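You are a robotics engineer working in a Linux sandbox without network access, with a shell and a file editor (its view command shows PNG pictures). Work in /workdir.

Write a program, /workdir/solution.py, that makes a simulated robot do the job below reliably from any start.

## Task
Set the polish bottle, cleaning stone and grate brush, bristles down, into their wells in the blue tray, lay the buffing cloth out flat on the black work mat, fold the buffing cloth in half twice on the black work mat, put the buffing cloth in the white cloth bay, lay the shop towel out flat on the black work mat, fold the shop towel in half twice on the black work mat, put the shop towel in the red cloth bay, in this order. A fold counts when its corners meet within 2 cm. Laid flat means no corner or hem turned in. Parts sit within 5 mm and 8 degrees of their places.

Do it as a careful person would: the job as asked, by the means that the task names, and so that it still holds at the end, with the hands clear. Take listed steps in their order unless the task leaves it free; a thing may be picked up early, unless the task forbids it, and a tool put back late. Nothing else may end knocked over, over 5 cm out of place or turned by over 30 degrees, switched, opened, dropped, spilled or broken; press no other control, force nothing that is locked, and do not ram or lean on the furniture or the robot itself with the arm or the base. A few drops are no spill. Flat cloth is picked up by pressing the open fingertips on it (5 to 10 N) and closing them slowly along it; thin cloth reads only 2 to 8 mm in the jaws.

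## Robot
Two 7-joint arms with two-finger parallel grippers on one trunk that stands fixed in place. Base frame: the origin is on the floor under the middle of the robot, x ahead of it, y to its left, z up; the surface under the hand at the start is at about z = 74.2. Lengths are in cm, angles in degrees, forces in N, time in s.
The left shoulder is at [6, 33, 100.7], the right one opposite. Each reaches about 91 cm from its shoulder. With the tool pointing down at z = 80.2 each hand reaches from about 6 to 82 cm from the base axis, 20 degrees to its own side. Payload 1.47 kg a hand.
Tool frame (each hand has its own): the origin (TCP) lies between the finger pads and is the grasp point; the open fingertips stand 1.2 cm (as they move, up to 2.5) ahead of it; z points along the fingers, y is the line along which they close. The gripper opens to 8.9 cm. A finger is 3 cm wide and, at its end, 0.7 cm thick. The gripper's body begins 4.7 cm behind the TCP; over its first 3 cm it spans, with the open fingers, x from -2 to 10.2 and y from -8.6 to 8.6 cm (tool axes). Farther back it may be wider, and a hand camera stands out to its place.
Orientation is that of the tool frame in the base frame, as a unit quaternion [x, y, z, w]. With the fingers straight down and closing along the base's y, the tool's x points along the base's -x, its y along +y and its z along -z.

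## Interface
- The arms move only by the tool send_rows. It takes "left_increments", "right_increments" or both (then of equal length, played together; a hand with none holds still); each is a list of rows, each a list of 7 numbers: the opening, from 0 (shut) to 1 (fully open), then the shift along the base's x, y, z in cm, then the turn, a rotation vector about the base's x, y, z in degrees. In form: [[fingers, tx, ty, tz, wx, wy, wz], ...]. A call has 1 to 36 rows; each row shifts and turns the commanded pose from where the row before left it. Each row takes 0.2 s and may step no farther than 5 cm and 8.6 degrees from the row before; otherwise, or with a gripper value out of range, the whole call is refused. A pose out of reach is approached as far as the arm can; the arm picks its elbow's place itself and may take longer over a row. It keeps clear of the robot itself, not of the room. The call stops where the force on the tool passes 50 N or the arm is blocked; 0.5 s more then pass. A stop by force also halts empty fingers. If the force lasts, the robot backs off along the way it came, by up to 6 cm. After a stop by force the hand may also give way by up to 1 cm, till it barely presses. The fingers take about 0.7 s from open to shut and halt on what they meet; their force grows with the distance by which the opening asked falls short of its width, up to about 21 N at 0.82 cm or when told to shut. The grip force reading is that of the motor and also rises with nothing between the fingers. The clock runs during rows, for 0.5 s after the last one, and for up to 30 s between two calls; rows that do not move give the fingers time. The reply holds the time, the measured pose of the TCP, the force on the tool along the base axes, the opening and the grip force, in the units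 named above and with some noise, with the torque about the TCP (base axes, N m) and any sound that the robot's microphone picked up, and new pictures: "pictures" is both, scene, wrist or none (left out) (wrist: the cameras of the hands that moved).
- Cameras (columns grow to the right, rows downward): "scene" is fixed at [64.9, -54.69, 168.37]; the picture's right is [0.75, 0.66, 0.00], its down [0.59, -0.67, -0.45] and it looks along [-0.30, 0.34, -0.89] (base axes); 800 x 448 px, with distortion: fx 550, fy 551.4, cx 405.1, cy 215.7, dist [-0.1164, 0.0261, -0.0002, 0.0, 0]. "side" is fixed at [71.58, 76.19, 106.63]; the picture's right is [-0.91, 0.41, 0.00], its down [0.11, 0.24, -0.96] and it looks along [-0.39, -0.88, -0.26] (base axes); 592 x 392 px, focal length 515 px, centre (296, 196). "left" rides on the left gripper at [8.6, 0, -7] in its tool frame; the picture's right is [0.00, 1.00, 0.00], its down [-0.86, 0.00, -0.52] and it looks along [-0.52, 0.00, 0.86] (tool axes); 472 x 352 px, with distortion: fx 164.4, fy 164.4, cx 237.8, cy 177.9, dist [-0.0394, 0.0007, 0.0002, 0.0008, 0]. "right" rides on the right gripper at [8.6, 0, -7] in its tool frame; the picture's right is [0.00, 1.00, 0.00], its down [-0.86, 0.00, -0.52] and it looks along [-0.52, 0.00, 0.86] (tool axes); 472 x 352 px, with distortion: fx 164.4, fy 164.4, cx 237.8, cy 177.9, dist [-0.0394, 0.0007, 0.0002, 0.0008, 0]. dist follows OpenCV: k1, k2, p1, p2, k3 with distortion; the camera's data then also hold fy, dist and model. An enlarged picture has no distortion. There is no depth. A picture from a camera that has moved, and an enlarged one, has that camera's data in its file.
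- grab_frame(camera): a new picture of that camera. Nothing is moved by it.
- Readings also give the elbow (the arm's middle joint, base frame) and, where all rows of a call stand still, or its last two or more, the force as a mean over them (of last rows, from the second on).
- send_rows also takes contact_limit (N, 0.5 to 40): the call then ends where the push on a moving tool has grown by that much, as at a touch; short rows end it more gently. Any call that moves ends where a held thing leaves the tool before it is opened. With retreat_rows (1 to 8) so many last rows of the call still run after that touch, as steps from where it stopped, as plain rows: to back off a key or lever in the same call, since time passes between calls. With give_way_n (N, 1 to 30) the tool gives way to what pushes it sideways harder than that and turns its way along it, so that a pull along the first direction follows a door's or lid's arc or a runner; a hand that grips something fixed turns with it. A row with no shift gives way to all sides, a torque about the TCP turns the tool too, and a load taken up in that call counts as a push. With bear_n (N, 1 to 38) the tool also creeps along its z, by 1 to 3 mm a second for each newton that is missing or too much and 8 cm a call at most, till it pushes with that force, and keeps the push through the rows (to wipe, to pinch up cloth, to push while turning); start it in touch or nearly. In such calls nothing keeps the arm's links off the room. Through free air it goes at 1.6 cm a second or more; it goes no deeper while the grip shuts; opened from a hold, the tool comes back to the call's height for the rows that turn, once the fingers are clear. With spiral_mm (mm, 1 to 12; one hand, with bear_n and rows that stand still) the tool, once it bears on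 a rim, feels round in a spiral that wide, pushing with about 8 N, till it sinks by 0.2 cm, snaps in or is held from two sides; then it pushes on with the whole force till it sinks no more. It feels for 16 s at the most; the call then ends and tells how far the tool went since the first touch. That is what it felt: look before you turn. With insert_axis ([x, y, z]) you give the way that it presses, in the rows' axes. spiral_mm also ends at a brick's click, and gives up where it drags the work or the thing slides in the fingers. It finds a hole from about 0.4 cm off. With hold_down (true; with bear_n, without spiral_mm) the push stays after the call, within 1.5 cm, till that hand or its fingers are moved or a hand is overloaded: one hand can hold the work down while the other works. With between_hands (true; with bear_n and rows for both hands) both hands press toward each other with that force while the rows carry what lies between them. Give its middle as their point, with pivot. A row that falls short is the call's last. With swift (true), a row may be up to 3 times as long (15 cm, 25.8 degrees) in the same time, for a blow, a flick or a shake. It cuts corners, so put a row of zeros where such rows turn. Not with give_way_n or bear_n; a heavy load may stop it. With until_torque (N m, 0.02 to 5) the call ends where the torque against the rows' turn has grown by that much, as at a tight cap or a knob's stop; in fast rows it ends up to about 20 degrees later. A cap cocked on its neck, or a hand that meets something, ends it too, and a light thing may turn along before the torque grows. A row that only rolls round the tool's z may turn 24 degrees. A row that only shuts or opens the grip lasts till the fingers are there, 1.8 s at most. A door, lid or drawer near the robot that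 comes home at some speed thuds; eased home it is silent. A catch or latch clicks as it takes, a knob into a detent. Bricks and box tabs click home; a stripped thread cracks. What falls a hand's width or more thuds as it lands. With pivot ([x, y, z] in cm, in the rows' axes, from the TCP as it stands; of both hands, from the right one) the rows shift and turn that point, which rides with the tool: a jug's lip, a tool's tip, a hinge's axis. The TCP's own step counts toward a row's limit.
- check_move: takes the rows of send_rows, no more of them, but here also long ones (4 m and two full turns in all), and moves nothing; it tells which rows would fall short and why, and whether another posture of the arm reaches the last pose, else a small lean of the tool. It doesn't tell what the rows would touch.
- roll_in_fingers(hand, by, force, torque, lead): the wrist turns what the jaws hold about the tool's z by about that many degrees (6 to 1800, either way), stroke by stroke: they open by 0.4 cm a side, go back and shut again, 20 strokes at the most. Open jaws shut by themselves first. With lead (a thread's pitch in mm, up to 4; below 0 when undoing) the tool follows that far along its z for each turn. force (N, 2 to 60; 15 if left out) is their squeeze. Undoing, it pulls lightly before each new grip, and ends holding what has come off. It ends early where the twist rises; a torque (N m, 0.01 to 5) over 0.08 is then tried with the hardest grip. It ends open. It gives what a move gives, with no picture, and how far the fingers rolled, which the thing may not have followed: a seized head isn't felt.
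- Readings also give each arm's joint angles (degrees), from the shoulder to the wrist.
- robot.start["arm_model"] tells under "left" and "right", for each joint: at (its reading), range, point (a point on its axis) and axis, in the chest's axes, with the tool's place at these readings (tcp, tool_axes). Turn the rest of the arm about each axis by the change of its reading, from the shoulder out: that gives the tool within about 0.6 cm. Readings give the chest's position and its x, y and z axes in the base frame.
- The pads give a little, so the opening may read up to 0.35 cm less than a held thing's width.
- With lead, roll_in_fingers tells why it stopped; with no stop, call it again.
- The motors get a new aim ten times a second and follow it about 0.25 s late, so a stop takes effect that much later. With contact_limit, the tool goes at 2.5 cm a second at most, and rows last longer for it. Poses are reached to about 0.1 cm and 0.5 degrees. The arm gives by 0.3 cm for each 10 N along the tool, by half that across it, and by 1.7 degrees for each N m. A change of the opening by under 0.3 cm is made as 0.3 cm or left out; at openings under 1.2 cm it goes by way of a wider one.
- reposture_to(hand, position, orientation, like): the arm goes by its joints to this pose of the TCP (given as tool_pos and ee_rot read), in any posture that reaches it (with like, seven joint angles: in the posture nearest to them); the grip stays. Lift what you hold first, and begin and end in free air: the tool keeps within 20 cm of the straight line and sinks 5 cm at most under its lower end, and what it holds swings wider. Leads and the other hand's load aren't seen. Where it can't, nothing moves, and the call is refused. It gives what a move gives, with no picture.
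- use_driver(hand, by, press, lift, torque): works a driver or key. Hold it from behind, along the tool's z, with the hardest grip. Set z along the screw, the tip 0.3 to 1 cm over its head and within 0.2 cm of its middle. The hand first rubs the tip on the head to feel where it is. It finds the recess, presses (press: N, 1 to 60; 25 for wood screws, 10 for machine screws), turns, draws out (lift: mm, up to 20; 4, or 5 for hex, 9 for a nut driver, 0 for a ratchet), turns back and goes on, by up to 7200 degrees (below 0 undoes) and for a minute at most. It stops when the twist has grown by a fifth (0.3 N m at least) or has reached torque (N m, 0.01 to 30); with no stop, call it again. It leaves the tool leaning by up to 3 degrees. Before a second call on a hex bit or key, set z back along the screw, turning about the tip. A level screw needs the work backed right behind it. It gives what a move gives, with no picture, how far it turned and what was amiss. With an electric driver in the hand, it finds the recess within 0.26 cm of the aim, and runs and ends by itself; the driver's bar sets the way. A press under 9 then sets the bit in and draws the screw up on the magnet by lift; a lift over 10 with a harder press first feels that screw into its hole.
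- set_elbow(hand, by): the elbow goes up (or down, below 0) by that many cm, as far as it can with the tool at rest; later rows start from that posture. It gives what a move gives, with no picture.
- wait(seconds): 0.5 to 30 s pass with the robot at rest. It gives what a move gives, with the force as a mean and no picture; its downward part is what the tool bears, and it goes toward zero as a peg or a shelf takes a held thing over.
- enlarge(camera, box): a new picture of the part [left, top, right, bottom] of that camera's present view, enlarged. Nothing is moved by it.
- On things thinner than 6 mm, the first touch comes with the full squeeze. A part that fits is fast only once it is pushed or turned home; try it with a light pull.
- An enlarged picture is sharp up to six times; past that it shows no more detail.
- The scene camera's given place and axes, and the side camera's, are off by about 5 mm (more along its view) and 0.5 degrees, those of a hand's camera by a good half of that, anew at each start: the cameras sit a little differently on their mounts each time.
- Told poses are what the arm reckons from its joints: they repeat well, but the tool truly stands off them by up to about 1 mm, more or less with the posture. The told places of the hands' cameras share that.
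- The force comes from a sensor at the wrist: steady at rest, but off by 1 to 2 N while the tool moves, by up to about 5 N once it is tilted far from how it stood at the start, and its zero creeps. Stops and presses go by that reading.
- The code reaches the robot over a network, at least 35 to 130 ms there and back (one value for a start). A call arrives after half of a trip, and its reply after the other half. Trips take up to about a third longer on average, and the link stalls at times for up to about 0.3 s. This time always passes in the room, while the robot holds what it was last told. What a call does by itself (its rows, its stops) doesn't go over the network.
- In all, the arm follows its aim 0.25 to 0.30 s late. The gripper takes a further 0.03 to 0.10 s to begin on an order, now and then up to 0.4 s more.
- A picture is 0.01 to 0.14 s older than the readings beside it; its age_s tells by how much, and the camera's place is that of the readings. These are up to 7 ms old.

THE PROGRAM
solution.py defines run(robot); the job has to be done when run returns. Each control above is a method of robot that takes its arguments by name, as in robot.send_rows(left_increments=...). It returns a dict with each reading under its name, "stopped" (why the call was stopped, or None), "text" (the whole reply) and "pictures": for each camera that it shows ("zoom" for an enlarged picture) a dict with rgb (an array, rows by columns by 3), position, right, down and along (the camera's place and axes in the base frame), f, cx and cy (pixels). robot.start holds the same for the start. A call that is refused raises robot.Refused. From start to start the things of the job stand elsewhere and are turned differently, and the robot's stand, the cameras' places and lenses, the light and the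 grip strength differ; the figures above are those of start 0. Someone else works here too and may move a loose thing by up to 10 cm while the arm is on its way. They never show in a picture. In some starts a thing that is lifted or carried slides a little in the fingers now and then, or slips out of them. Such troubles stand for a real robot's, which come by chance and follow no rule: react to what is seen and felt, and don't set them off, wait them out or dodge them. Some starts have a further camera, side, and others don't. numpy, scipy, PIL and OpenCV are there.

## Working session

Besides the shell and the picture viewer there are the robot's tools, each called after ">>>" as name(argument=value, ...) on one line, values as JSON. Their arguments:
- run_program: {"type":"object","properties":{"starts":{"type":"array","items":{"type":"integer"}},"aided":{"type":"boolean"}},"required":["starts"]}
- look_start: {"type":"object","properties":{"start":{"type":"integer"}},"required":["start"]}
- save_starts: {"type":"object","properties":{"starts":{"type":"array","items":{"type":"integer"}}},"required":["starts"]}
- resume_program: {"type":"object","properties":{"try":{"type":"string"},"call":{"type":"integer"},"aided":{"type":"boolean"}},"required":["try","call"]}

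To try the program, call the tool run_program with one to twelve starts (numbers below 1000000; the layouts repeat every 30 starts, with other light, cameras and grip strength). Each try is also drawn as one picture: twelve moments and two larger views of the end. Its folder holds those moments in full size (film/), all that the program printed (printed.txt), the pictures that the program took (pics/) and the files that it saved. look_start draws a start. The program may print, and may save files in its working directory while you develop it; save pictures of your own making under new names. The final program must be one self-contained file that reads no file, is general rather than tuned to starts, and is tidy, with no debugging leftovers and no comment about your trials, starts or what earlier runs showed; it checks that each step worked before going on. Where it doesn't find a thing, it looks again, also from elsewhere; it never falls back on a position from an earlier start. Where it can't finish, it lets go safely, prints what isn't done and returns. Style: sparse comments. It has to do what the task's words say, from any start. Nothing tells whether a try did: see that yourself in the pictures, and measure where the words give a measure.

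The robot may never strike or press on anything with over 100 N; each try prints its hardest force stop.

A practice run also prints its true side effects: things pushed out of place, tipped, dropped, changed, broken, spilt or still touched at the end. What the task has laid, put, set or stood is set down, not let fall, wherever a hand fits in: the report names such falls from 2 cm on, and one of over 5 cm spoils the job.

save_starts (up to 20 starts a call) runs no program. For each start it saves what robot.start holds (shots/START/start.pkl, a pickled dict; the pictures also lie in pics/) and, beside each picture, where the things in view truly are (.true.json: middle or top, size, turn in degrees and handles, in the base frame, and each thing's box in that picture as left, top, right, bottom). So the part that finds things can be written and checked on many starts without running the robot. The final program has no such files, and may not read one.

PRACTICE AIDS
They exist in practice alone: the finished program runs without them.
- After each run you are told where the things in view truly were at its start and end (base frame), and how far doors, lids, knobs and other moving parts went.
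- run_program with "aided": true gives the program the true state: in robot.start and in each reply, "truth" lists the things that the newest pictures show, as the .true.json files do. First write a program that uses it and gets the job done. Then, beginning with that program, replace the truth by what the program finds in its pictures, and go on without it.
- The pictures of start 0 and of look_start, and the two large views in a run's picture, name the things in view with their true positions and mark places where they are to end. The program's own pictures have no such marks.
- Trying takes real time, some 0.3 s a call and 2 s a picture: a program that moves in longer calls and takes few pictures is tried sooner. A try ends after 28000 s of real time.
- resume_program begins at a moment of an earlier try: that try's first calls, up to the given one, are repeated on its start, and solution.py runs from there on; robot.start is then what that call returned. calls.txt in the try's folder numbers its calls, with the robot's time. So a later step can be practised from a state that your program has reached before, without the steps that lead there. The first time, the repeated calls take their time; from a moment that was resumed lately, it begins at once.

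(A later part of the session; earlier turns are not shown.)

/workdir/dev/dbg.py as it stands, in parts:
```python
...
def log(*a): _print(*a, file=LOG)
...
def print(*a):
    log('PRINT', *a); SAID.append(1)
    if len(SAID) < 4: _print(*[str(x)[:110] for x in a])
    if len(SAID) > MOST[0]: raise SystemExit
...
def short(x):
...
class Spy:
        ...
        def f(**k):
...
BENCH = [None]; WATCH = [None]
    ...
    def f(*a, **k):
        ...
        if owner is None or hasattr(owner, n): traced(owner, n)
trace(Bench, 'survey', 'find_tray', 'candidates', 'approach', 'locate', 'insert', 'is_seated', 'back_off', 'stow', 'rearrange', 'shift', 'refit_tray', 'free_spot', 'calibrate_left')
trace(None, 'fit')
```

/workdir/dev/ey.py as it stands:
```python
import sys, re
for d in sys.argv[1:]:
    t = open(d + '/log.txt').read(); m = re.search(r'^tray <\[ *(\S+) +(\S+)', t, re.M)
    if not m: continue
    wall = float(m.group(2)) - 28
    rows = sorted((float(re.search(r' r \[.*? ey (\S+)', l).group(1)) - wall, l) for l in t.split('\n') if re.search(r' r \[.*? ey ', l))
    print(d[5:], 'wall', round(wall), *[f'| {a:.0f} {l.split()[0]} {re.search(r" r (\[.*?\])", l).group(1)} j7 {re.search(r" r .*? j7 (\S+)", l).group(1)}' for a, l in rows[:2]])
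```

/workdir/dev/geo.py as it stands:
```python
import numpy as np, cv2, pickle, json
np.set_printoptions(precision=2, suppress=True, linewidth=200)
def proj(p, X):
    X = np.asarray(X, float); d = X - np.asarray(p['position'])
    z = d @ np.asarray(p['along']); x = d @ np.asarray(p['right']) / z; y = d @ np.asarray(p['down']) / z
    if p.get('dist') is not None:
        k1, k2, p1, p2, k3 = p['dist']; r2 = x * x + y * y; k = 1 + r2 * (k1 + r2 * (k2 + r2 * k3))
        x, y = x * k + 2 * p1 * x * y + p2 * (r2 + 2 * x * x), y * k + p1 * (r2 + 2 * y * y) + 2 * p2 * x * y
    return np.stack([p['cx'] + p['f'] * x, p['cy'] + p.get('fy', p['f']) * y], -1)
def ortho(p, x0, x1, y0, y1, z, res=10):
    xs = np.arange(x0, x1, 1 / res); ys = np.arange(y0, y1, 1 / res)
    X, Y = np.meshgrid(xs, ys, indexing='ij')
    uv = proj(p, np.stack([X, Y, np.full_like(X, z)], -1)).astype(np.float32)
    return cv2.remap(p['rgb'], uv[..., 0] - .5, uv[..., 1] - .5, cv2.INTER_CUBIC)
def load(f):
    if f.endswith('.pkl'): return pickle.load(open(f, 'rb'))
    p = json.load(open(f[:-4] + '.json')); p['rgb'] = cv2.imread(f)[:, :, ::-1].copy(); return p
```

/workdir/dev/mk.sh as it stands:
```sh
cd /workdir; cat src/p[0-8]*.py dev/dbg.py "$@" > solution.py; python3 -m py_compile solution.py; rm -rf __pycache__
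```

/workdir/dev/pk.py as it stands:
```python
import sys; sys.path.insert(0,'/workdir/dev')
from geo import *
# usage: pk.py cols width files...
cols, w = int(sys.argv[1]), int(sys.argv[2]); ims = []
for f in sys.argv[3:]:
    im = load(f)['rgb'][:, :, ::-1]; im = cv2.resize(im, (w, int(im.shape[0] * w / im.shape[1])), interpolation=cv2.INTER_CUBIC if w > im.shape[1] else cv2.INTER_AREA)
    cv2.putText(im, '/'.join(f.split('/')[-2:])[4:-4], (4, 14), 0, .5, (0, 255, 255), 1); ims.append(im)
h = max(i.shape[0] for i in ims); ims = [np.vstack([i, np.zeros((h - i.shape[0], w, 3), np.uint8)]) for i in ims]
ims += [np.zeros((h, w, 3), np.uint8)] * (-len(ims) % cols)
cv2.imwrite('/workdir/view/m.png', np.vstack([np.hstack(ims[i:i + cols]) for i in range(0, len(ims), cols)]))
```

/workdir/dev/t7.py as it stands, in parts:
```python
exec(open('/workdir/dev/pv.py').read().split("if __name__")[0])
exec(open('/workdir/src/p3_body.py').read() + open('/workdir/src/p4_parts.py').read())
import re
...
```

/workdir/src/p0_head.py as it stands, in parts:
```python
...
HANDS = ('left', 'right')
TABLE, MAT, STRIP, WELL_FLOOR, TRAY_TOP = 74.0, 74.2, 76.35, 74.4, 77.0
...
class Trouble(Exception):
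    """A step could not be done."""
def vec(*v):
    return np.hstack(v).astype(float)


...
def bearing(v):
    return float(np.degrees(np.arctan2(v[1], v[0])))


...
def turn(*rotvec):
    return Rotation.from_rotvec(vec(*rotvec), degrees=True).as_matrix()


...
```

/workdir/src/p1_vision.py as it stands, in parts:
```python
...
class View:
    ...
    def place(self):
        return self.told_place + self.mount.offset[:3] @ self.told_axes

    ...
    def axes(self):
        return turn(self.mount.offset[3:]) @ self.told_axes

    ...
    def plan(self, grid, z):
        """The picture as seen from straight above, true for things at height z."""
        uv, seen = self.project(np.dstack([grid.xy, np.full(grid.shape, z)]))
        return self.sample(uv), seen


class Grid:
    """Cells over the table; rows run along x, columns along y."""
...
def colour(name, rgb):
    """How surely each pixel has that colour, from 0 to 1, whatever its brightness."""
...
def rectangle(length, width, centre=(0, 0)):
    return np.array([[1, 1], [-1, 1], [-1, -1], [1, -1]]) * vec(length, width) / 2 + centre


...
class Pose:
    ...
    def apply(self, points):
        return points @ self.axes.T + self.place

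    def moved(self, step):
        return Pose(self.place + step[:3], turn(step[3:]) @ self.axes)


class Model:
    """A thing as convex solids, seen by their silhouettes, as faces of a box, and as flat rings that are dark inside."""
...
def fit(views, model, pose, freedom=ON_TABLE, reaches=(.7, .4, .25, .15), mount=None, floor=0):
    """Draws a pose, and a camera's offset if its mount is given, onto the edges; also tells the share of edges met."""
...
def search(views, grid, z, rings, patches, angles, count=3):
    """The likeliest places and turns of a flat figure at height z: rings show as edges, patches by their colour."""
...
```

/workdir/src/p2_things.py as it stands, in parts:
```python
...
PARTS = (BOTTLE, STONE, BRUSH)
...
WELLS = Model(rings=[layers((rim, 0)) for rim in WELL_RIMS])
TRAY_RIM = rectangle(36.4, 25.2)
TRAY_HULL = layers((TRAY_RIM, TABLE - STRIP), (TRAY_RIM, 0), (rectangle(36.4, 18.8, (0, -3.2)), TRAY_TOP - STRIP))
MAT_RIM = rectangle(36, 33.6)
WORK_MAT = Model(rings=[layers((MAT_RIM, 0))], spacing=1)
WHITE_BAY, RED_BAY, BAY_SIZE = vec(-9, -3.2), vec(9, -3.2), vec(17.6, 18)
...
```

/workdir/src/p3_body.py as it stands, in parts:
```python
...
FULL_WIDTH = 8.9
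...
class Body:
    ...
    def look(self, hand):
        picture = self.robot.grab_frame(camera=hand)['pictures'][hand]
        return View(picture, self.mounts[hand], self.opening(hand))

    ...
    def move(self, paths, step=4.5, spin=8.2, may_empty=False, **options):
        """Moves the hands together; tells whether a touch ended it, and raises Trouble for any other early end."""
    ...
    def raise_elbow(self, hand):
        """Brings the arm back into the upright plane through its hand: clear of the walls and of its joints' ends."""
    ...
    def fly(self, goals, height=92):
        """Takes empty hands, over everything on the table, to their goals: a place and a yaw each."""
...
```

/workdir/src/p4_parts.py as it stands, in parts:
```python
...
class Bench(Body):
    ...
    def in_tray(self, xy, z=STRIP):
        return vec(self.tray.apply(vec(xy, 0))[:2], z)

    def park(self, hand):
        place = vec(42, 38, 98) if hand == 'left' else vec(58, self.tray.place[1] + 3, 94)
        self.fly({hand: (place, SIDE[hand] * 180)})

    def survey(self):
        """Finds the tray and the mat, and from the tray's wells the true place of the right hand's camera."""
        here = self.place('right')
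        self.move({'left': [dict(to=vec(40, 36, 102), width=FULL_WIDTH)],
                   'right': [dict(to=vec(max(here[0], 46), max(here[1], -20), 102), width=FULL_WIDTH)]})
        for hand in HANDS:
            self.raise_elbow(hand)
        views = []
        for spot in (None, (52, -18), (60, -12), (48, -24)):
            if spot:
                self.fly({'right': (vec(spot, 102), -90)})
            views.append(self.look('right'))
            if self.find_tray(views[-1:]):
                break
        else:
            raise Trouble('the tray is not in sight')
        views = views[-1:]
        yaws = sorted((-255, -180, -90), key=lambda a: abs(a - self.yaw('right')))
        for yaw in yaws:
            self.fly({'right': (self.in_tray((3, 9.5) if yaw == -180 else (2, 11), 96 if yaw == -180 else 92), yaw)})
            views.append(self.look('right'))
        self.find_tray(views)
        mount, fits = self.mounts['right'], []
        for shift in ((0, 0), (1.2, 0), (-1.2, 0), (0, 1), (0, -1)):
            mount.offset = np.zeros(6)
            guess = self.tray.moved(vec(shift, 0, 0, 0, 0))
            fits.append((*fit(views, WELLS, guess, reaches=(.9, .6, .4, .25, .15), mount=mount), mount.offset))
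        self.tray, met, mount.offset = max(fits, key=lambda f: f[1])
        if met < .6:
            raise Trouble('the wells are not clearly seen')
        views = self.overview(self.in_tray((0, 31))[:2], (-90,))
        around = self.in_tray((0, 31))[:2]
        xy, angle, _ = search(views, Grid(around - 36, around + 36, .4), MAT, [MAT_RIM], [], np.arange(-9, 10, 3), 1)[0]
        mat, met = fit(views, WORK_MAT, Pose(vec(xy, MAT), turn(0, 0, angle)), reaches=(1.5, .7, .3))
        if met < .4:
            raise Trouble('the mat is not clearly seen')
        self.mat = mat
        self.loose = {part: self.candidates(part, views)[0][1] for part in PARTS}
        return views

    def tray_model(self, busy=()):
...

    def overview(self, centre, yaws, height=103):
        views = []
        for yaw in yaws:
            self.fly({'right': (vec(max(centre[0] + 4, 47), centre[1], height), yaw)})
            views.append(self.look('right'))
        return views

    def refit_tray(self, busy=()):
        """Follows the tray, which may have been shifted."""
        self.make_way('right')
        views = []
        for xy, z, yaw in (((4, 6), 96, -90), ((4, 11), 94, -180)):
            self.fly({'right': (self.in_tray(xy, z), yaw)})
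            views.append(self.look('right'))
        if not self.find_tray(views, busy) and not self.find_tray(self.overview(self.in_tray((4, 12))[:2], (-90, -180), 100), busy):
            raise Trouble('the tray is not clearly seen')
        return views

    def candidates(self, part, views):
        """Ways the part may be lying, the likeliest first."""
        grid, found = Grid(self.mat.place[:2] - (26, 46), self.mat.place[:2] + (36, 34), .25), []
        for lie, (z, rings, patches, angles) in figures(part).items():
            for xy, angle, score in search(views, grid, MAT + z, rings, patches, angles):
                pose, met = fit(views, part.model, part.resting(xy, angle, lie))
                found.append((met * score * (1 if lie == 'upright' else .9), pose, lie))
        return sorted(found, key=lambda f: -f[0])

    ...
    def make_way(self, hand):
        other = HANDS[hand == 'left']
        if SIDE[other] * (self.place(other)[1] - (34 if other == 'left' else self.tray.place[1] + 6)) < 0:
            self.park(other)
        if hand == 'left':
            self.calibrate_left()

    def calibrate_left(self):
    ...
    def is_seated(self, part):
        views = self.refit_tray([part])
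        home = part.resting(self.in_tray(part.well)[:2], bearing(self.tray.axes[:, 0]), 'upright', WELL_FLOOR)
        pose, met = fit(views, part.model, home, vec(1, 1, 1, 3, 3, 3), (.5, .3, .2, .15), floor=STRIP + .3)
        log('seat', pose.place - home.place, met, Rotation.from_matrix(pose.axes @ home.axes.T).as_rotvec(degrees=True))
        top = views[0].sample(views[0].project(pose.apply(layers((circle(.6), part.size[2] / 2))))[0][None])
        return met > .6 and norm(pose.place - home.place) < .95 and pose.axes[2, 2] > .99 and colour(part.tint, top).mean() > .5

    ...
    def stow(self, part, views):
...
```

```bash
cd /workdir && python3 - <<'E'
p = open('src/p4_parts.py').read()
a, b = p.index("    def survey(self"), p.index("    def overview(self")
p = p[:a] + '''    def survey(self):
        """Finds the tray and the mat, and from the tray's wells the true place of the right hand's camera."""
        here = self.place('right')
        self.move({'left': [dict(to=vec(42, 38, 100), width=FULL_WIDTH)],
                   'right': [dict(to=vec(max(here[0], 46), max(here[1], -20), 102), width=FULL_WIDTH)]})
        for hand in HANDS:
            self.raise_elbow(hand)
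        for spot in (None, (48, -16), (56, -12), (44, -22)):
            views = self.overview(spot, (-90,), 102) if spot else [self.look('right')]
            guesses = self.tray_guesses(views)
            if guesses and self.calibrate_right(guesses[0], views):
                break
        else:
            raise Trouble('the tray is not clearly seen')
        around = self.in_tray((0, 31))[:2]
        for yaw in (-90, -230, -150):
            views = self.overview(around, (yaw,))
            xy, angle, _ = search(views, Grid(around - 36, around + 36, .4), MAT, [MAT_RIM], [], np.arange(-9, 10, 3), 1)[0]
            self.mat, met = fit(views, WORK_MAT, Pose(vec(xy, MAT), turn(0, 0, angle)), reaches=(1.5, .7, .3))
            if met > .35:
                self.loose = {part: self.candidates(part, views)[0][1] for part in PARTS}
                return views
        raise Trouble('the mat is not clearly seen')

    def calibrate_right(self, guess, views):
        self.tray, mount, fits = guess, self.mounts['right'], []
        for yaw in sorted((-255, -180, -90), key=lambda a: abs(a - self.yaw('right'))):
            self.fly({'right': (self.in_tray((3, 9.5), 96) if yaw == -180 else self.in_tray((2, 11), 92), yaw)})
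            views = views + [self.look('right')]
        for guess in self.tray_guesses(views):
            for shift in (0, 1.2, -1.2):
                mount.offset = np.zeros(6)
                fits.append((*fit(views, WELLS, guess.moved(vec(shift, np.zeros(5))), reaches=(.9, .6, .4, .25, .15), mount=mount), mount.offset))
        self.tray, met, offset = max(fits, key=lambda f: f[1], default=(guess, 0, 0))
        mount.offset = offset if met > .65 else np.zeros(6)
        return met > .65

    def tray_guesses(self, views):
        """Likely poses of the tray, sought round its red bay."""
        grid = Grid((10, -75), (95, 10), .25)
        red = np.any([seen & (colour('red', rgb) > .5) for rgb, seen in (view.plan(grid, MAT) for view in views)], axis=0)
        count, _, stats, centres = cv2.connectedComponentsWithStats(np.uint8(red))
        if count < 2 or stats[1:, 4].max() * grid.cell ** 2 < 50:
            return []
        around = grid.low + centres[1 + stats[1:, 4].argmax()][::-1] * grid.cell - RED_BAY
        patches = [(rectangle(34, 5.5, (0, 9.6)), 'blue'), (rectangle(15, 15, RED_BAY), 'red')]
        found = search(views, Grid(around - 30, around + 30, .25), STRIP + .2, [TRAY_RIM], patches, np.arange(-21, 22, 3))
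        return [Pose(vec(xy, STRIP), turn(0, 0, angle)) for xy, angle, _ in found]

''' + p[b:]
a, b = p.index("    def refit_tray(self"), p.index("    def candidates(self")
p = p[:a] + '''    def refit_tray(self, busy=None):
        """Follows the tray, which may have been shifted, by its outline and by the wells that are surely empty."""
        model = Model([TRAY_HULL], [ring for ring, part in zip(WELLS.rings, PARTS) if part not in self.seated + [busy]], spacing=.5)
        self.make_way('right')
        for rise in (0, 5):
            views = []
            for xy, z, yaw in (((4, 6), 96, -90), ((4, 11), 94, -180)):
                self.fly({'right': (self.in_tray(vec(xy) + rise, z + rise), yaw)})
                views.append(self.look('right'))
            fits = [fit(views, model, pose, reaches=(1, .6, .4, .25, .15)) for pose in [self.tray] + self.tray_guesses(views)]
            tray, met = max(fits, key=lambda f: f[1])
            if met > .5:
                self.tray = tray if np.abs(tray.apply(TRAY_HULL) - self.tray.apply(TRAY_HULL)).max() > .2 else self.tray
                return views
        raise Trouble('the tray is not clearly seen')

''' + p[b:]
p = p.replace("self.refit_tray([part])", "self.refit_tray(part)")
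open('src/p4_parts.py', 'w').write(p)
p = open('dev/dbg.py').read()
p = p.replace("'find_tray', ", "'calibrate_right', ")
open('dev/dbg.py', 'w').write(p)
E
cat > dev/r1.py <<'E'
def run(robot):
    b = Bench(Spy(robot)); BENCH[0] = b
    try:
        views = b.survey(); log('tray', short(b.tray), 'mat', short(b.mat), b.mounts['right'].offset)
        for part in PARTS: b.stow(part, views)
        b.park('right'); b.calibrate_left()
        log('STATE', repr(dict(tray=(b.tray.place.tolist(), bearing(b.tray.axes[:, 0])), mat=(b.mat.place.tolist(), bearing(b.mat.axes[:, 0])), mounts={h: (m.offset.tolist(), m.white.tolist()) for h, m in b.mounts.items()})))
        b.fly({'left': (vec(b.mat.place[:2] + (0, 36), 102), 180)}); b.look('left')
        b.fly({'left': (vec(b.mat.place[:2] + (4, 36), 102), 270)}); b.look('left')
    except Exception: print(traceback.format_exc()[-100:]); log(traceback.format_exc())
E
sh dev/mk.sh dev/r1.py
```

```text
(no output)
```

>>> run_program(starts=[0,3,6,9,14,18], aided=true)

```text
start 0: the program ran to its end; ended at 140 s after 72 calls; force stops 0; side effects: none; picture: runs/054_start0/film.png
truly, at the start (base frame, cm): polish bottle middle [46.0, -0.5, 80.1], turned 168.0 degrees; cleaning stone middle [33.0, -6.5, 76.3], turned -17.0 degrees; grate brush middle [51.1, -21.3, 76.1], turned -60.0 degrees; buffing cloth middle [29.9, 26.3, 74.5], its own corners [[19.6, 39.8, 74.1], [20.8, 13.5, 74.1], [39.4, 12.4, 74.1], [40.0, 38.9, 74.1]], 64% lying open; black work mat top [40.6, -11.1, 74.2], turned -90.0 degrees; white cloth bay top [31.6, -45.3, 74.3], turned -90.0 degrees; shop towel middle [59.6, 26.7, 74.9], its own corners [[54.1, 40.9, 74.1], [45.8, 15.9, 74.2], [67.5, 12.9, 74.1], [72.2,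 38.2, 74.1]], 61% lying open; red cloth bay top [49.6, -45.3, 74.3], turned -90.0 degrees; care kit tray middle [40.6, -42.1, 75.5], turned -90.0 degrees
truly, at the end (base frame, cm): polish bottle middle [27.9, -32.6, 80.3], turned 169.0 degrees; cleaning stone middle [36.8, -32.6, 77.4], turned -91.0 degrees; grate brush middle [50.1, -32.5, 76.3], turned -90.0 degrees; buffing cloth middle [29.9, 26.3, 74.5], its own corners [[19.6, 39.8, 74.1], [20.8, 13.5, 74.1], [39.4, 12.4, 74.1], [40.0, 38.9, 74.1]], 64% lying open; black work mat top [40.6, -11.1, 74.2], turned -90.0 degrees; white cloth bay top [31.6, -45.3, 74.3], turned -90.0 degrees; shop towel middle [59.6, 26.7, 74.9], its own corners [[54.1, 40.9, 74.1], [45.8, 15.9, 74.2], [67.5, 12.9, 74.1], [72.2, 38.2, 74.1]], 61% lying open; red cloth bay top [49.6, -45.3, 74.3], turned -90.0 degrees; care kit tray middle [40.6, -42.1, 75.5], turned -90.0 degrees; polish carton middle [80.2, 34.1, 80.5], turned -88.0 degrees

start 3: the program ran to its end; ended at 133 s after 70 calls; force stops 0; side effects: none; picture: runs/054_start3/film.png
truly, at the start (base frame, cm): polish bottle middle [64.3, -3.0, 80.1], turned 178.0 degrees; cleaning stone middle [56.7, 7.2, 76.3], turned 52.0 degrees; grate brush middle [49.4, -6.0, 76.1], turned 103.0 degrees; buffing cloth middle [47.0, 32.6, 74.6], its own corners [[36.5, 46.2, 74.1], [38.3, 19.6, 74.1], [56.9, 19.1, 74.1], [56.5, 45.3, 74.1]], 62% lying open; black work mat top [55.6, -1.1, 74.2], turned -90.0 degrees; white cloth bay top [46.6, -35.3, 74.3], turned -90.0 degrees; shop towel middle [73.2, 37.6, 74.8], its own corners [[62.5, 48.4, 74.1], [64.8, 22.3, 74.1], [86.0, 28.1, 74.1], [80.1, 53.2, 74.1]], 61% lying open; red cloth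 bay top [64.6, -35.3, 74.3], turned -90.0 degrees; care kit tray middle [55.6, -32.1, 75.5], turned -90.0 degrees
truly, at the end (base frame, cm): polish bottle middle [42.9, -22.5, 80.3], turned 178.0 degrees; cleaning stone middle [51.6, -22.5, 76.5], turned 90.0 degrees; grate brush middle [65.1, -22.6, 76.3], turned 90.0 degrees; buffing cloth middle [47.0, 32.6, 74.6], its own corners [[36.5, 46.2, 74.1], [38.3, 19.6, 74.1], [56.9, 19.1, 74.1], [56.5, 45.3, 74.1]], 62% lying open; black work mat top [55.6, -1.1, 74.2], turned -90.0 degrees; white cloth bay top [46.6, -35.3, 74.3], turned -90.0 degrees; shop towel middle [73.2, 37.6, 74.8], its own corners [[62.5, 48.4, 74.1], [64.8, 22.3, 74.1], [86.0, 28.1, 74.1], [80.1, 53.2, 74.1]], 61% lying open; red cloth bay top [64.6, -35.3, 74.3], turned -90.0 degrees; care kit tray middle [55.6, -32.1, 75.5], turned -90.0 degrees; polish carton middle [95.2, 44.1, 80.5], turned -88.0 degrees

start 6: the program ran to its end; ended at 212 s after 121 calls; force stops 0; side effects: none; picture: runs/054_start6/film.png
truly, at the start (base frame, cm): polish bottle middle [50.9, -1.6, 80.1], turned -151.0 degrees; cleaning stone middle [47.1, -19.4, 76.3], turned -10.0 degrees; grate brush middle [39.1, -3.9, 76.1], turned 59.0 degrees; buffing cloth middle [29.2, 23.2, 74.6], its own corners [[18.3, 36.4, 74.1], [20.6, 10.1, 74.1], [39.4, 9.9, 74.1], [38.6, 36.0, 74.1]], 63% lying open; black work mat top [40.6, -11.1, 74.2], turned -90.0 degrees; white cloth bay top [31.6, -45.3, 74.3], turned -90.0 degrees; shop towel middle [55.6, 21.7, 74.9], its own corners [[47.1, 34.4, 74.1], [44.2, 8.4, 74.1], [66.5, 10.0, 74.1], [65.4, 35.6, 74.1]], 61% lying open; red cloth bay top [49.6, -45.3, 74.3], turned -90.0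 degrees; care kit tray middle [40.6, -42.1, 75.5], turned -90.0 degrees
truly, at the end (base frame, cm): polish bottle middle [27.9, -32.5, 80.3], turned -162.0 degrees; cleaning stone middle [36.6, -32.5, 76.5], turned -90.0 degrees; grate brush middle [50.1, -32.6, 76.3], turned 90.0 degrees; buffing cloth middle [29.2, 23.2, 74.6], its own corners [[18.3, 36.4, 74.1], [20.6, 10.1, 74.1], [39.4, 9.9, 74.1], [38.6, 36.0, 74.1]], 63% lying open; black work mat top [40.6, -11.1, 74.2], turned -90.0 degrees; white cloth bay top [31.6, -45.3, 74.3], turned -90.0 degrees; shop towel middle [55.6, 21.7, 74.9], its own corners [[47.1, 34.4, 74.1], [44.2, 8.4, 74.1], [66.5, 10.0, 74.1], [65.4, 35.6, 74.1]], 61% lying open; red cloth bay top [49.6, -45.3, 74.3], turned -90.0 degrees; care kit tray middle [40.6, -42.1, 75.5], turned -90.0 degrees; polish carton middle [80.2, 34.1, 80.5], turned -88.0 degrees
polish bottle: stopped in row 3 (right hand): the held thing left the tool; the commanded pose is now the meas
polish bottle: stopped in row 1 (right hand): the held thing left the tool; the commanded pose is now the meas

start 9: the program ran to its end; ended at 127 s after 69 calls; force stops 0; side effects: none; picture: runs/054_start9/film.png
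truly, at the start (base frame, cm): polish bottle middle [46.0, 8.9, 80.1], turned 34.0 degrees; cleaning stone middle [59.8, 9.8, 76.3], turned 100.0 degrees; grate brush middle [42.6, -1.7, 76.1], turned 109.0 degrees; buffing cloth middle [35.0, 39.1, 74.6], its own corners [[24.5, 52.5, 74.1], [26.0, 26.3, 74.1], [44.7, 25.4, 74.1], [44.8, 51.5, 74.1]], 62% lying open; black work mat top [45.6, 3.9, 74.2], turned -90.0 degrees; white cloth bay top [36.6, -30.3, 74.3], turned -90.0 degrees; shop towel middle [61.6, 38.3, 74.8], its own corners [[51.3, 49.6, 74.1], [52.5, 23.3, 74.2], [74.0, 28.2, 74.1], [69.1, 53.6, 74.1]], 60% lying open; red cloth bay top [54.6, -30.3, 74.3], turned -90.0 degrees; care kit tray middle [45.6, -27.1, 75.5], turned -90.0 degrees
truly, at the end (base frame, cm): polish bottle middle [32.8, -17.4, 80.3], turned 34.0 degrees; cleaning stone middle [41.6, -17.5, 76.5], turned 90.0 degrees; grate brush middle [55.0, -17.4, 76.3], turned 90.0 degrees; buffing cloth middle [35.0, 39.1, 74.6], its own corners [[24.5, 52.5, 74.1], [26.0, 26.3, 74.1], [44.7, 25.4, 74.1], [44.8, 51.5, 74.1]], 62% lying open; black work mat top [45.6, 3.9, 74.2], turned -90.0 degrees; white cloth bay top [36.6, -30.3, 74.3], turned -90.0 degrees; shop towel middle [61.6, 38.3, 74.8], its own corners [[51.3, 49.6, 74.1], [52.5, 23.3, 74.2], [74.0, 28.2, 74.1], [69.1, 53.6, 74.1]], 60% lying open; red cloth bay top [54.6, -30.3, 74.3], turned -90.0 degrees; care kit tray middle [45.6, -27.1, 75.5], turned -90.0 degrees; polish carton middle [85.2, 49.1, 80.5], turned -88.0 degrees

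start 14: the program ran to its end; ended at 131 s after 70 calls; force stops 0; side effects: none; picture: runs/054_start14/film.png
truly, at the start (base frame, cm): polish bottle middle [48.1, -0.5, 80.1], turned 104.0 degrees; cleaning stone middle [65.7, -17.7, 76.3], turned -140.0 degrees; grate brush middle [50.8, -12.7, 76.1], turned -134.0 degrees; buffing cloth middle [42.0, 27.6, 74.6], its own corners [[31.5, 41.2, 74.1], [33.3, 14.6, 74.1], [51.9, 14.1, 74.1], [51.5, 40.3, 74.1]], 62% lying open; black work mat top [50.6, -6.1, 74.2], turned -90.0 degrees; white cloth bay top [41.6, -40.3, 74.3], turned -90.0 degrees; shop towel middle [67.3, 32.7, 74.9], its own corners [[59.7, 45.9, 74.1], [55.0, 20.2, 74.2], [77.2, 20.3, 74.1], [78.0, 45.9, 74.1]], 61% lying open; red cloth bay top [59.6, -40.3, 74.3], turned -90.0 degrees; care kit tray middle [50.6, -37.1, 75.5], turned -90.0 degrees
truly, at the end (base frame, cm): polish bottle middle [37.9, -27.5, 80.3], turned 104.0 degrees; cleaning stone middle [46.6, -27.6, 76.5], turned -91.0 degrees; grate brush middle [60.1, -27.5, 76.3], turned -90.0 degrees; buffing cloth middle [42.0, 27.6, 74.6], its own corners [[31.5, 41.2, 74.1], [33.3, 14.6, 74.1], [51.9, 14.1, 74.1], [51.5, 40.3, 74.1]], 62% lying open; black work mat top [50.6, -6.1, 74.2], turned -90.0 degrees; white cloth bay top [41.6, -40.3, 74.3], turned -90.0 degrees; shop towel middle [67.3, 32.7, 74.9], its own corners [[59.7, 45.9, 74.1], [55.0, 20.2, 74.2], [77.2, 20.3, 74.1], [78.0, 45.9, 74.1]], 61% lying open; red cloth bay top [59.6, -40.3, 74.3], turned -90.0 degrees; care kit tray middle [50.6, -37.1, 75.5], turned -90.0 degrees; polish carton middle [90.2, 39.1, 80.5], turned -88.0 degrees

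start 18: the program ran to its end; ended at 139 s after 75 calls; force stops 0; side effects: none; picture: runs/054_start18/film.png
truly, at the start (base frame, cm): polish bottle middle [60.8, -11.6, 80.1], turned -29.0 degrees; cleaning stone middle [53.4, 3.0, 76.3], turned 70.0 degrees; grate brush middle [44.5, -7.0, 76.1], turned 7.0 degrees; buffing cloth middle [42.0, 32.6, 74.6], its own corners [[31.5, 46.2, 74.1], [33.3, 19.6, 74.1], [51.9, 19.1, 74.1], [51.5, 45.3, 74.1]], 62% lying open; black work mat top [50.6, -1.1, 74.2], turned -90.0 degrees; white cloth bay top [41.6, -35.3, 74.3], turned -90.0 degrees; shop towel middle [68.8, 37.0, 74.9], its own corners [[59.8, 49.4, 74.1], [57.8, 23.4, 74.2], [79.8, 25.5, 74.1], [78.1, 51.2, 74.1]], 60% lying open; red cloth bay top [59.6, -35.3, 74.3], turned -90.0 degrees; care kit tray middle [50.6, -32.1, 75.5], turned -90.0 degrees
truly, at the end (base frame, cm): polish bottle middle [37.9, -22.5, 80.3], turned -29.0 degrees; cleaning stone middle [46.6, -22.5, 76.5], turned 90.0 degrees; grate brush middle [60.1, -22.6, 76.3], turned -90.0 degrees; buffing cloth middle [42.0, 32.6, 74.6], its own corners [[31.5, 46.2, 74.1], [33.3, 19.6, 74.1], [51.9, 19.1, 74.1], [51.5, 45.3, 74.1]], 62% lying open; black work mat top [50.6, -1.1, 74.2], turned -90.0 degrees; white cloth bay top [41.6, -35.3, 74.3], turned -90.0 degrees; shop towel middle [68.8, 37.0, 74.9], its own corners [[59.8, 49.4, 74.1], [57.8, 23.4, 74.2], [79.8, 25.5, 74.1], [78.1, 51.2, 74.1]], 60% lying open; red cloth bay top [59.6, -35.3, 74.3], turned -90.0 degrees; care kit tray middle [50.6, -32.1, 75.5], turned -90.0 degrees; polish carton middle [90.2, 44.1, 80.5], turned -88.0 degrees
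```

```bash
cd /workdir && for d in runs/054_*; do echo "== $d"; grep "^seat\|PRINT\|REPOS\|spiral_mm" $d/log.txt | cut -c1-130; done;  python3 dev/ey.py runs/054_*
```

```text
== runs/054_start0
seat [ 0.17 -0.03  0.15] 0.7888301095313844 [ 0.05 -0.95  1.43]
   #40 t86.2 send {'bear_n': 8, 'spiral_mm': 6} r [ 36.39 -32.65  79.79] F[-0.4, -0.5, 0.7] op 3.07 gf 19.7 ey -34 j7 4 J[11, -12,
seat [ 0.3  -0.11  0.59] 0.7376820325071496 [ 0.4  -4.13 -1.11]
seat [0.06 0.04 0.01] 0.7980160176058687 [-1.39 -1.62  0.12]
== runs/054_start14
seat [0.31 0.04 0.41] 0.7290187468524856 [-0.15  0.4   0.88]
seat [ 0.02 -0.09 -0.04] 0.8636334017983743 [-0.07  0.07 -0.49]
seat [ 0.03 -0.04 -0.07] 0.9108575556417547 [-1.61  0.23 -0.16]
== runs/054_start18
seat [0.17 0.04 0.32] 0.7515386699186387 [-0.51  0.87 -0.33]
seat [0.18 0.1  0.14] 0.8585500689277867 [ 1.25 -0.87  0.18]
seat [ 0.03 -0.14 -0.01] 0.813843674649813 [-2.07 -0.09 -0.09]
== runs/054_start3
seat [0.37 0.14 0.32] 0.76129686652015 [ 0.12 -0.23 -0.25]
seat [0.09 0.02 0.18] 0.8419291426644827 [-0.71 -0.63  0.41]
seat [ 0.06 -0.11 -0.05] 0.8501787398236325 [-1.95 -0.05 -0.42]
== runs/054_start6
PRINT polish bottle: stopped in row 3 (right hand): the held thing left the tool; the commanded pose is now the measured one
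PRINT polish bottle: stopped in row 1 (right hand): the held thing left the tool; the commanded pose is now the measured one
seat [0.24 0.04 0.18] 0.7902529293060053 [ 0.26 -0.79  1.14]
seat [ 0.15 -0.03  0.09] 0.8893656126278032 [-1.23 -0.93 -0.28]
seat [ 0.1  -0.12 -0.13] 0.8850927054832027 [-1.92  0.25  0.01]
== runs/054_start9
seat [0.26 0.2  0.35] 0.7875461612168196 [ 0.42 -0.83  1.18]
seat [0.11 0.07 0.05] 0.8886583542955641 [0.9  0.   0.12]
seat [ 0.03  0.03 -0.14] 0.9264303865544993 [-1.55  0.34 -0.03]
054_start0 wall -70 | 28 #1 [ 46.   -20.09 102.  ] j7 -145 | 33 #43 [ 44.65 -36.21  95.99] j7 -87
054_start14 wall -65 | 23 #1 [ 45.99 -19.97 102.01] j7 -145 | 30 #18 [ 37.89 -27.62  86.59] j7 13
054_start18 wall -60 | 23 #5 [ 52.23 -21.3   91.97] j7 100 | 27 #24 [ 37.83 -22.48  86.46] j7 16
054_start3 wall -60 | 20 #1 [ 46.03 -16.99 102.02] j7 -145 | 26 #18 [ 42.89 -22.4   86.51] j7 19
054_start6 wall -70 | 28 #1 [ 46.   -19.63 102.05] j7 -145 | 31 #91 [ 44.76 -36.06  96.  ] j7 -82
054_start9 wall -55 | 17 #18 [ 32.73 -17.44  86.69] j7 33 | 17 #19 [ 32.71 -17.43  86.54] j7 33
```

```bash
cd /workdir && grep -B12 -A10 spiral_mm runs/054_start0/log.txt | sed 's/ey.*\]//' | cut -c1-150; python3 dev/pk.py 2 600 runs/054_start0/v044.pkl runs/054_start0/v046.pkl
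```

```text
 -> fit (<[32.93 -6.58 76.3 ] 73> 0.81)
 -> approach (right <[32.93 -6.58 76.3 ] 73>)
 -> locate (right <[32.93 -6.58 76.3 ] 73> upright)
insert (cleaning stone <[32.93 -6.58 76.3 ] 73>)
   #32 t64.4 send  r [32.96 -6.58 82.87] F[-0.4, -0.1, 1.0] op 5.25 gf 0.1  
   #33 t66.8 send {'contact_limit': 6} r [32.9  -6.64 78.44] F[-0.1, -0.6, 0.4] op 5.25 gf 0.1  
   #34 t69.4 send  r [32.9  -6.65 78.44] F[-0.5, 0.0, 0.5] op 3.07 gf 20.0  
   #35 t70.4 send  r [32.95 -6.62 80.93] F[0.0, -0.5, -0.3] op 3.07 gf 20.2  
   #36 t74.4 send  r [ 36.42 -32.51  83.14] F[-0.2, -0.1, -0.1] op 3.07 gf 20.2  
   #37 t75.2 send  r [ 36.5  -32.6   83.13] F[-0.1, -0.1, -0.2] op 3.07 gf 20.3  
   #38 t77.8 send {'contact_limit': 3} r [ 36.58 -32.67  80.44] F[0.5, -0.1, 0.0] op 3.07 gf 19.6  10 (right hand): the force on the tool changed by a
   #39 t79.4 send {'bear_n': 6} r [ 36.67 -32.65  80.43] F[-1.7, -0.6, 6.6] op 3.07 gf 19.9  
   #40 t86.2 send {'bear_n': 8, 'spiral_mm': 6} r [ 36.39 -32.65  79.79] F[-0.4, -0.5, 0.7] op 3.07 gf 19.7  3 (right hand): it sank and bears again, 
   #41 t87.8 send  r [ 36.42 -32.65  79.8 ] F[0.0, -0.4, 0.2] op 4.32 gf 0.0  
   #42 t88.8 send  r [ 36.37 -32.65  84.77] F[-0.2, -0.2, -0.1] op 4.32 gf 0.0  
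is_seated (cleaning stone)
refit_tray (cleaning stone)
   #43 t92.0 send  r [ 44.65 -36.21  95.99] F[0.1, -0.1, 0.2] op 4.32 gf 0.1  
   #44 look right
      true [36.8, -32.6, 77.4] yaw -91.0 tilt 16
   #45 t95.1 send  r [ 44.5  -31.2   93.95] F[-0.3, 0.0, 0.1] op 4.32 gf 0.1  
   #46 look right
      true [36.8, -32.6, 77.4] yaw -91.0 tilt 16
```

View /workdir/view/m.png

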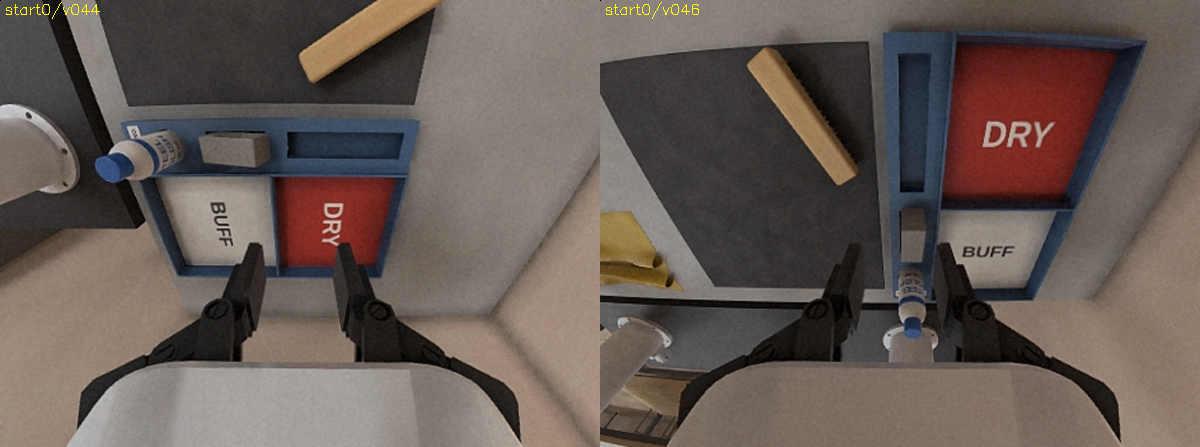

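```bash
cd /workdir && grep -A12 "^insert" runs/051_start6/log.txt | grep "#\|insert" | sed 's/ey.*j7 [-0-9]*//' | cut -c1-130 | sed -n 12,34p; ls runs/051_start0/film | tr '\n' ' '; python3 dev/pk.py 2 600 runs/051_start0/v043.pkl runs/051_start0/v046.pkl
```

```text
   #26 t51.1 set_ {'hand': 'right', 'by': 15} r [ 27.81 -32.52  91.95] F[-0.2, -0.4, -0.1] op 4.99 gf 0.1   right hand out of reac
insert (cleaning stone <[ 47.1  -19.43  76.3 ] 80>)
   #32 t58.4 send  r [ 47.13 -19.38  82.9 ] F[0.0, -0.4, 0.2] op 5.28 gf 0.0  
   #33 t60.8 send {'contact_limit': 6} r [ 47.01 -19.55  78.42] F[-0.1, -0.4, 0.1] op 5.28 gf 0.0  
   #34 t63.2 send  r [ 47.02 -19.55  78.44] F[0.0, -0.3, 0.0] op 3.08 gf 27.1  
   #35 t64.0 send  r [ 47.07 -19.54  79.9 ] F[0.5, -0.6, -0.3] op 3.08 gf 27.0  
   #36 t68.0 send  r [ 36.56 -32.47  81.45] F[0.0, -0.1, -0.4] op 3.08 gf 27.3  
   #37 t68.8 send  r [ 36.49 -32.48  81.42] F[0.0, -0.1, -0.1] op 3.08 gf 27.3  
   #38 t70.5 send {'contact_limit': 3} r [ 36.58 -32.51  80.4 ] F[0.1, -0.2, 0.3] op 3.08 gf 27.2  6 (right hand): the force on th
   #39 t79.7 send {'bear_n': 8, 'spiral_mm': 6} r [ 36.33 -32.56  78.72] F[0.2, 0.1, 0.0] op 3.08 gf 27.5  3 (right hand): it sank
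   #40 t81.3 send  r [ 36.38 -32.55  78.71] F[0.1, 0.0, 0.4] op 4.28 gf 0.1  
   #41 t82.3 send  r [ 36.4  -32.53  83.63] F[0.0, 0.0, -0.1] op 4.28 gf 0.0  
   #42 t83.5 send  r [ 36.61 -32.51  92.06] F[0.1, -0.6, -0.4] op 4.28 gf 0.0  
insert (grate brush <[39.05 -3.86 76.1 ] 149>)
   #49 t92.7 send  r [39.01 -3.89 82.42] F[0.0, -0.3, 0.2] op 5.12 gf 0.0  
   #50 t94.9 send {'contact_limit': 6} r [39.03 -3.81 78.47] F[-0.1, -0.2, 0.0] op 5.12 gf 0.1  
   #51 t97.3 send  r [39.03 -3.82 78.47] F[0.0, -0.2, 0.0] op 2.88 gf 27.7  
   #52 t98.1 send  r [39.07 -3.8  79.9 ] F[0.3, -0.4, 0.2] op 2.88 gf 0.2  
   #53 t102.3 send  r [ 50.08 -32.32  81.48] F[0.3, 4.2, 0.5] op 2.92 gf 28.0  
   #54 t103.1 send  r [ 50.05 -32.47  81.46] F[0.7, 5.2, 0.1] op 2.92 gf 27.5  
   #55 t104.8 send {'contact_limit': 3} r [ 50.01 -32.53  80.35] F[-0.1, 2.9, -0.7] op 2.92 gf 27.3  6 (right hand): the force on 
   #56 t118.7 send {'bear_n': 8, 'spiral_mm': 6} r [ 50.24 -32.31  79.69] F[-0.1, 0.4, 0.2] op 2.92 gf 27.2  3 (right hand): it sa
   #57 t120.3 send  r [ 50.25 -32.3   79.69] F[0.2, -0.1, 0.1] op 4.12 gf 0.1  
00_0s.png 01_14s.png 02_31s.png 03_43s.png 04_56s.png 05_68s.png 06_95s.png 07_108s.png 08_123s.png 09_140s.png 10_157s.png 11_166s.png 
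```

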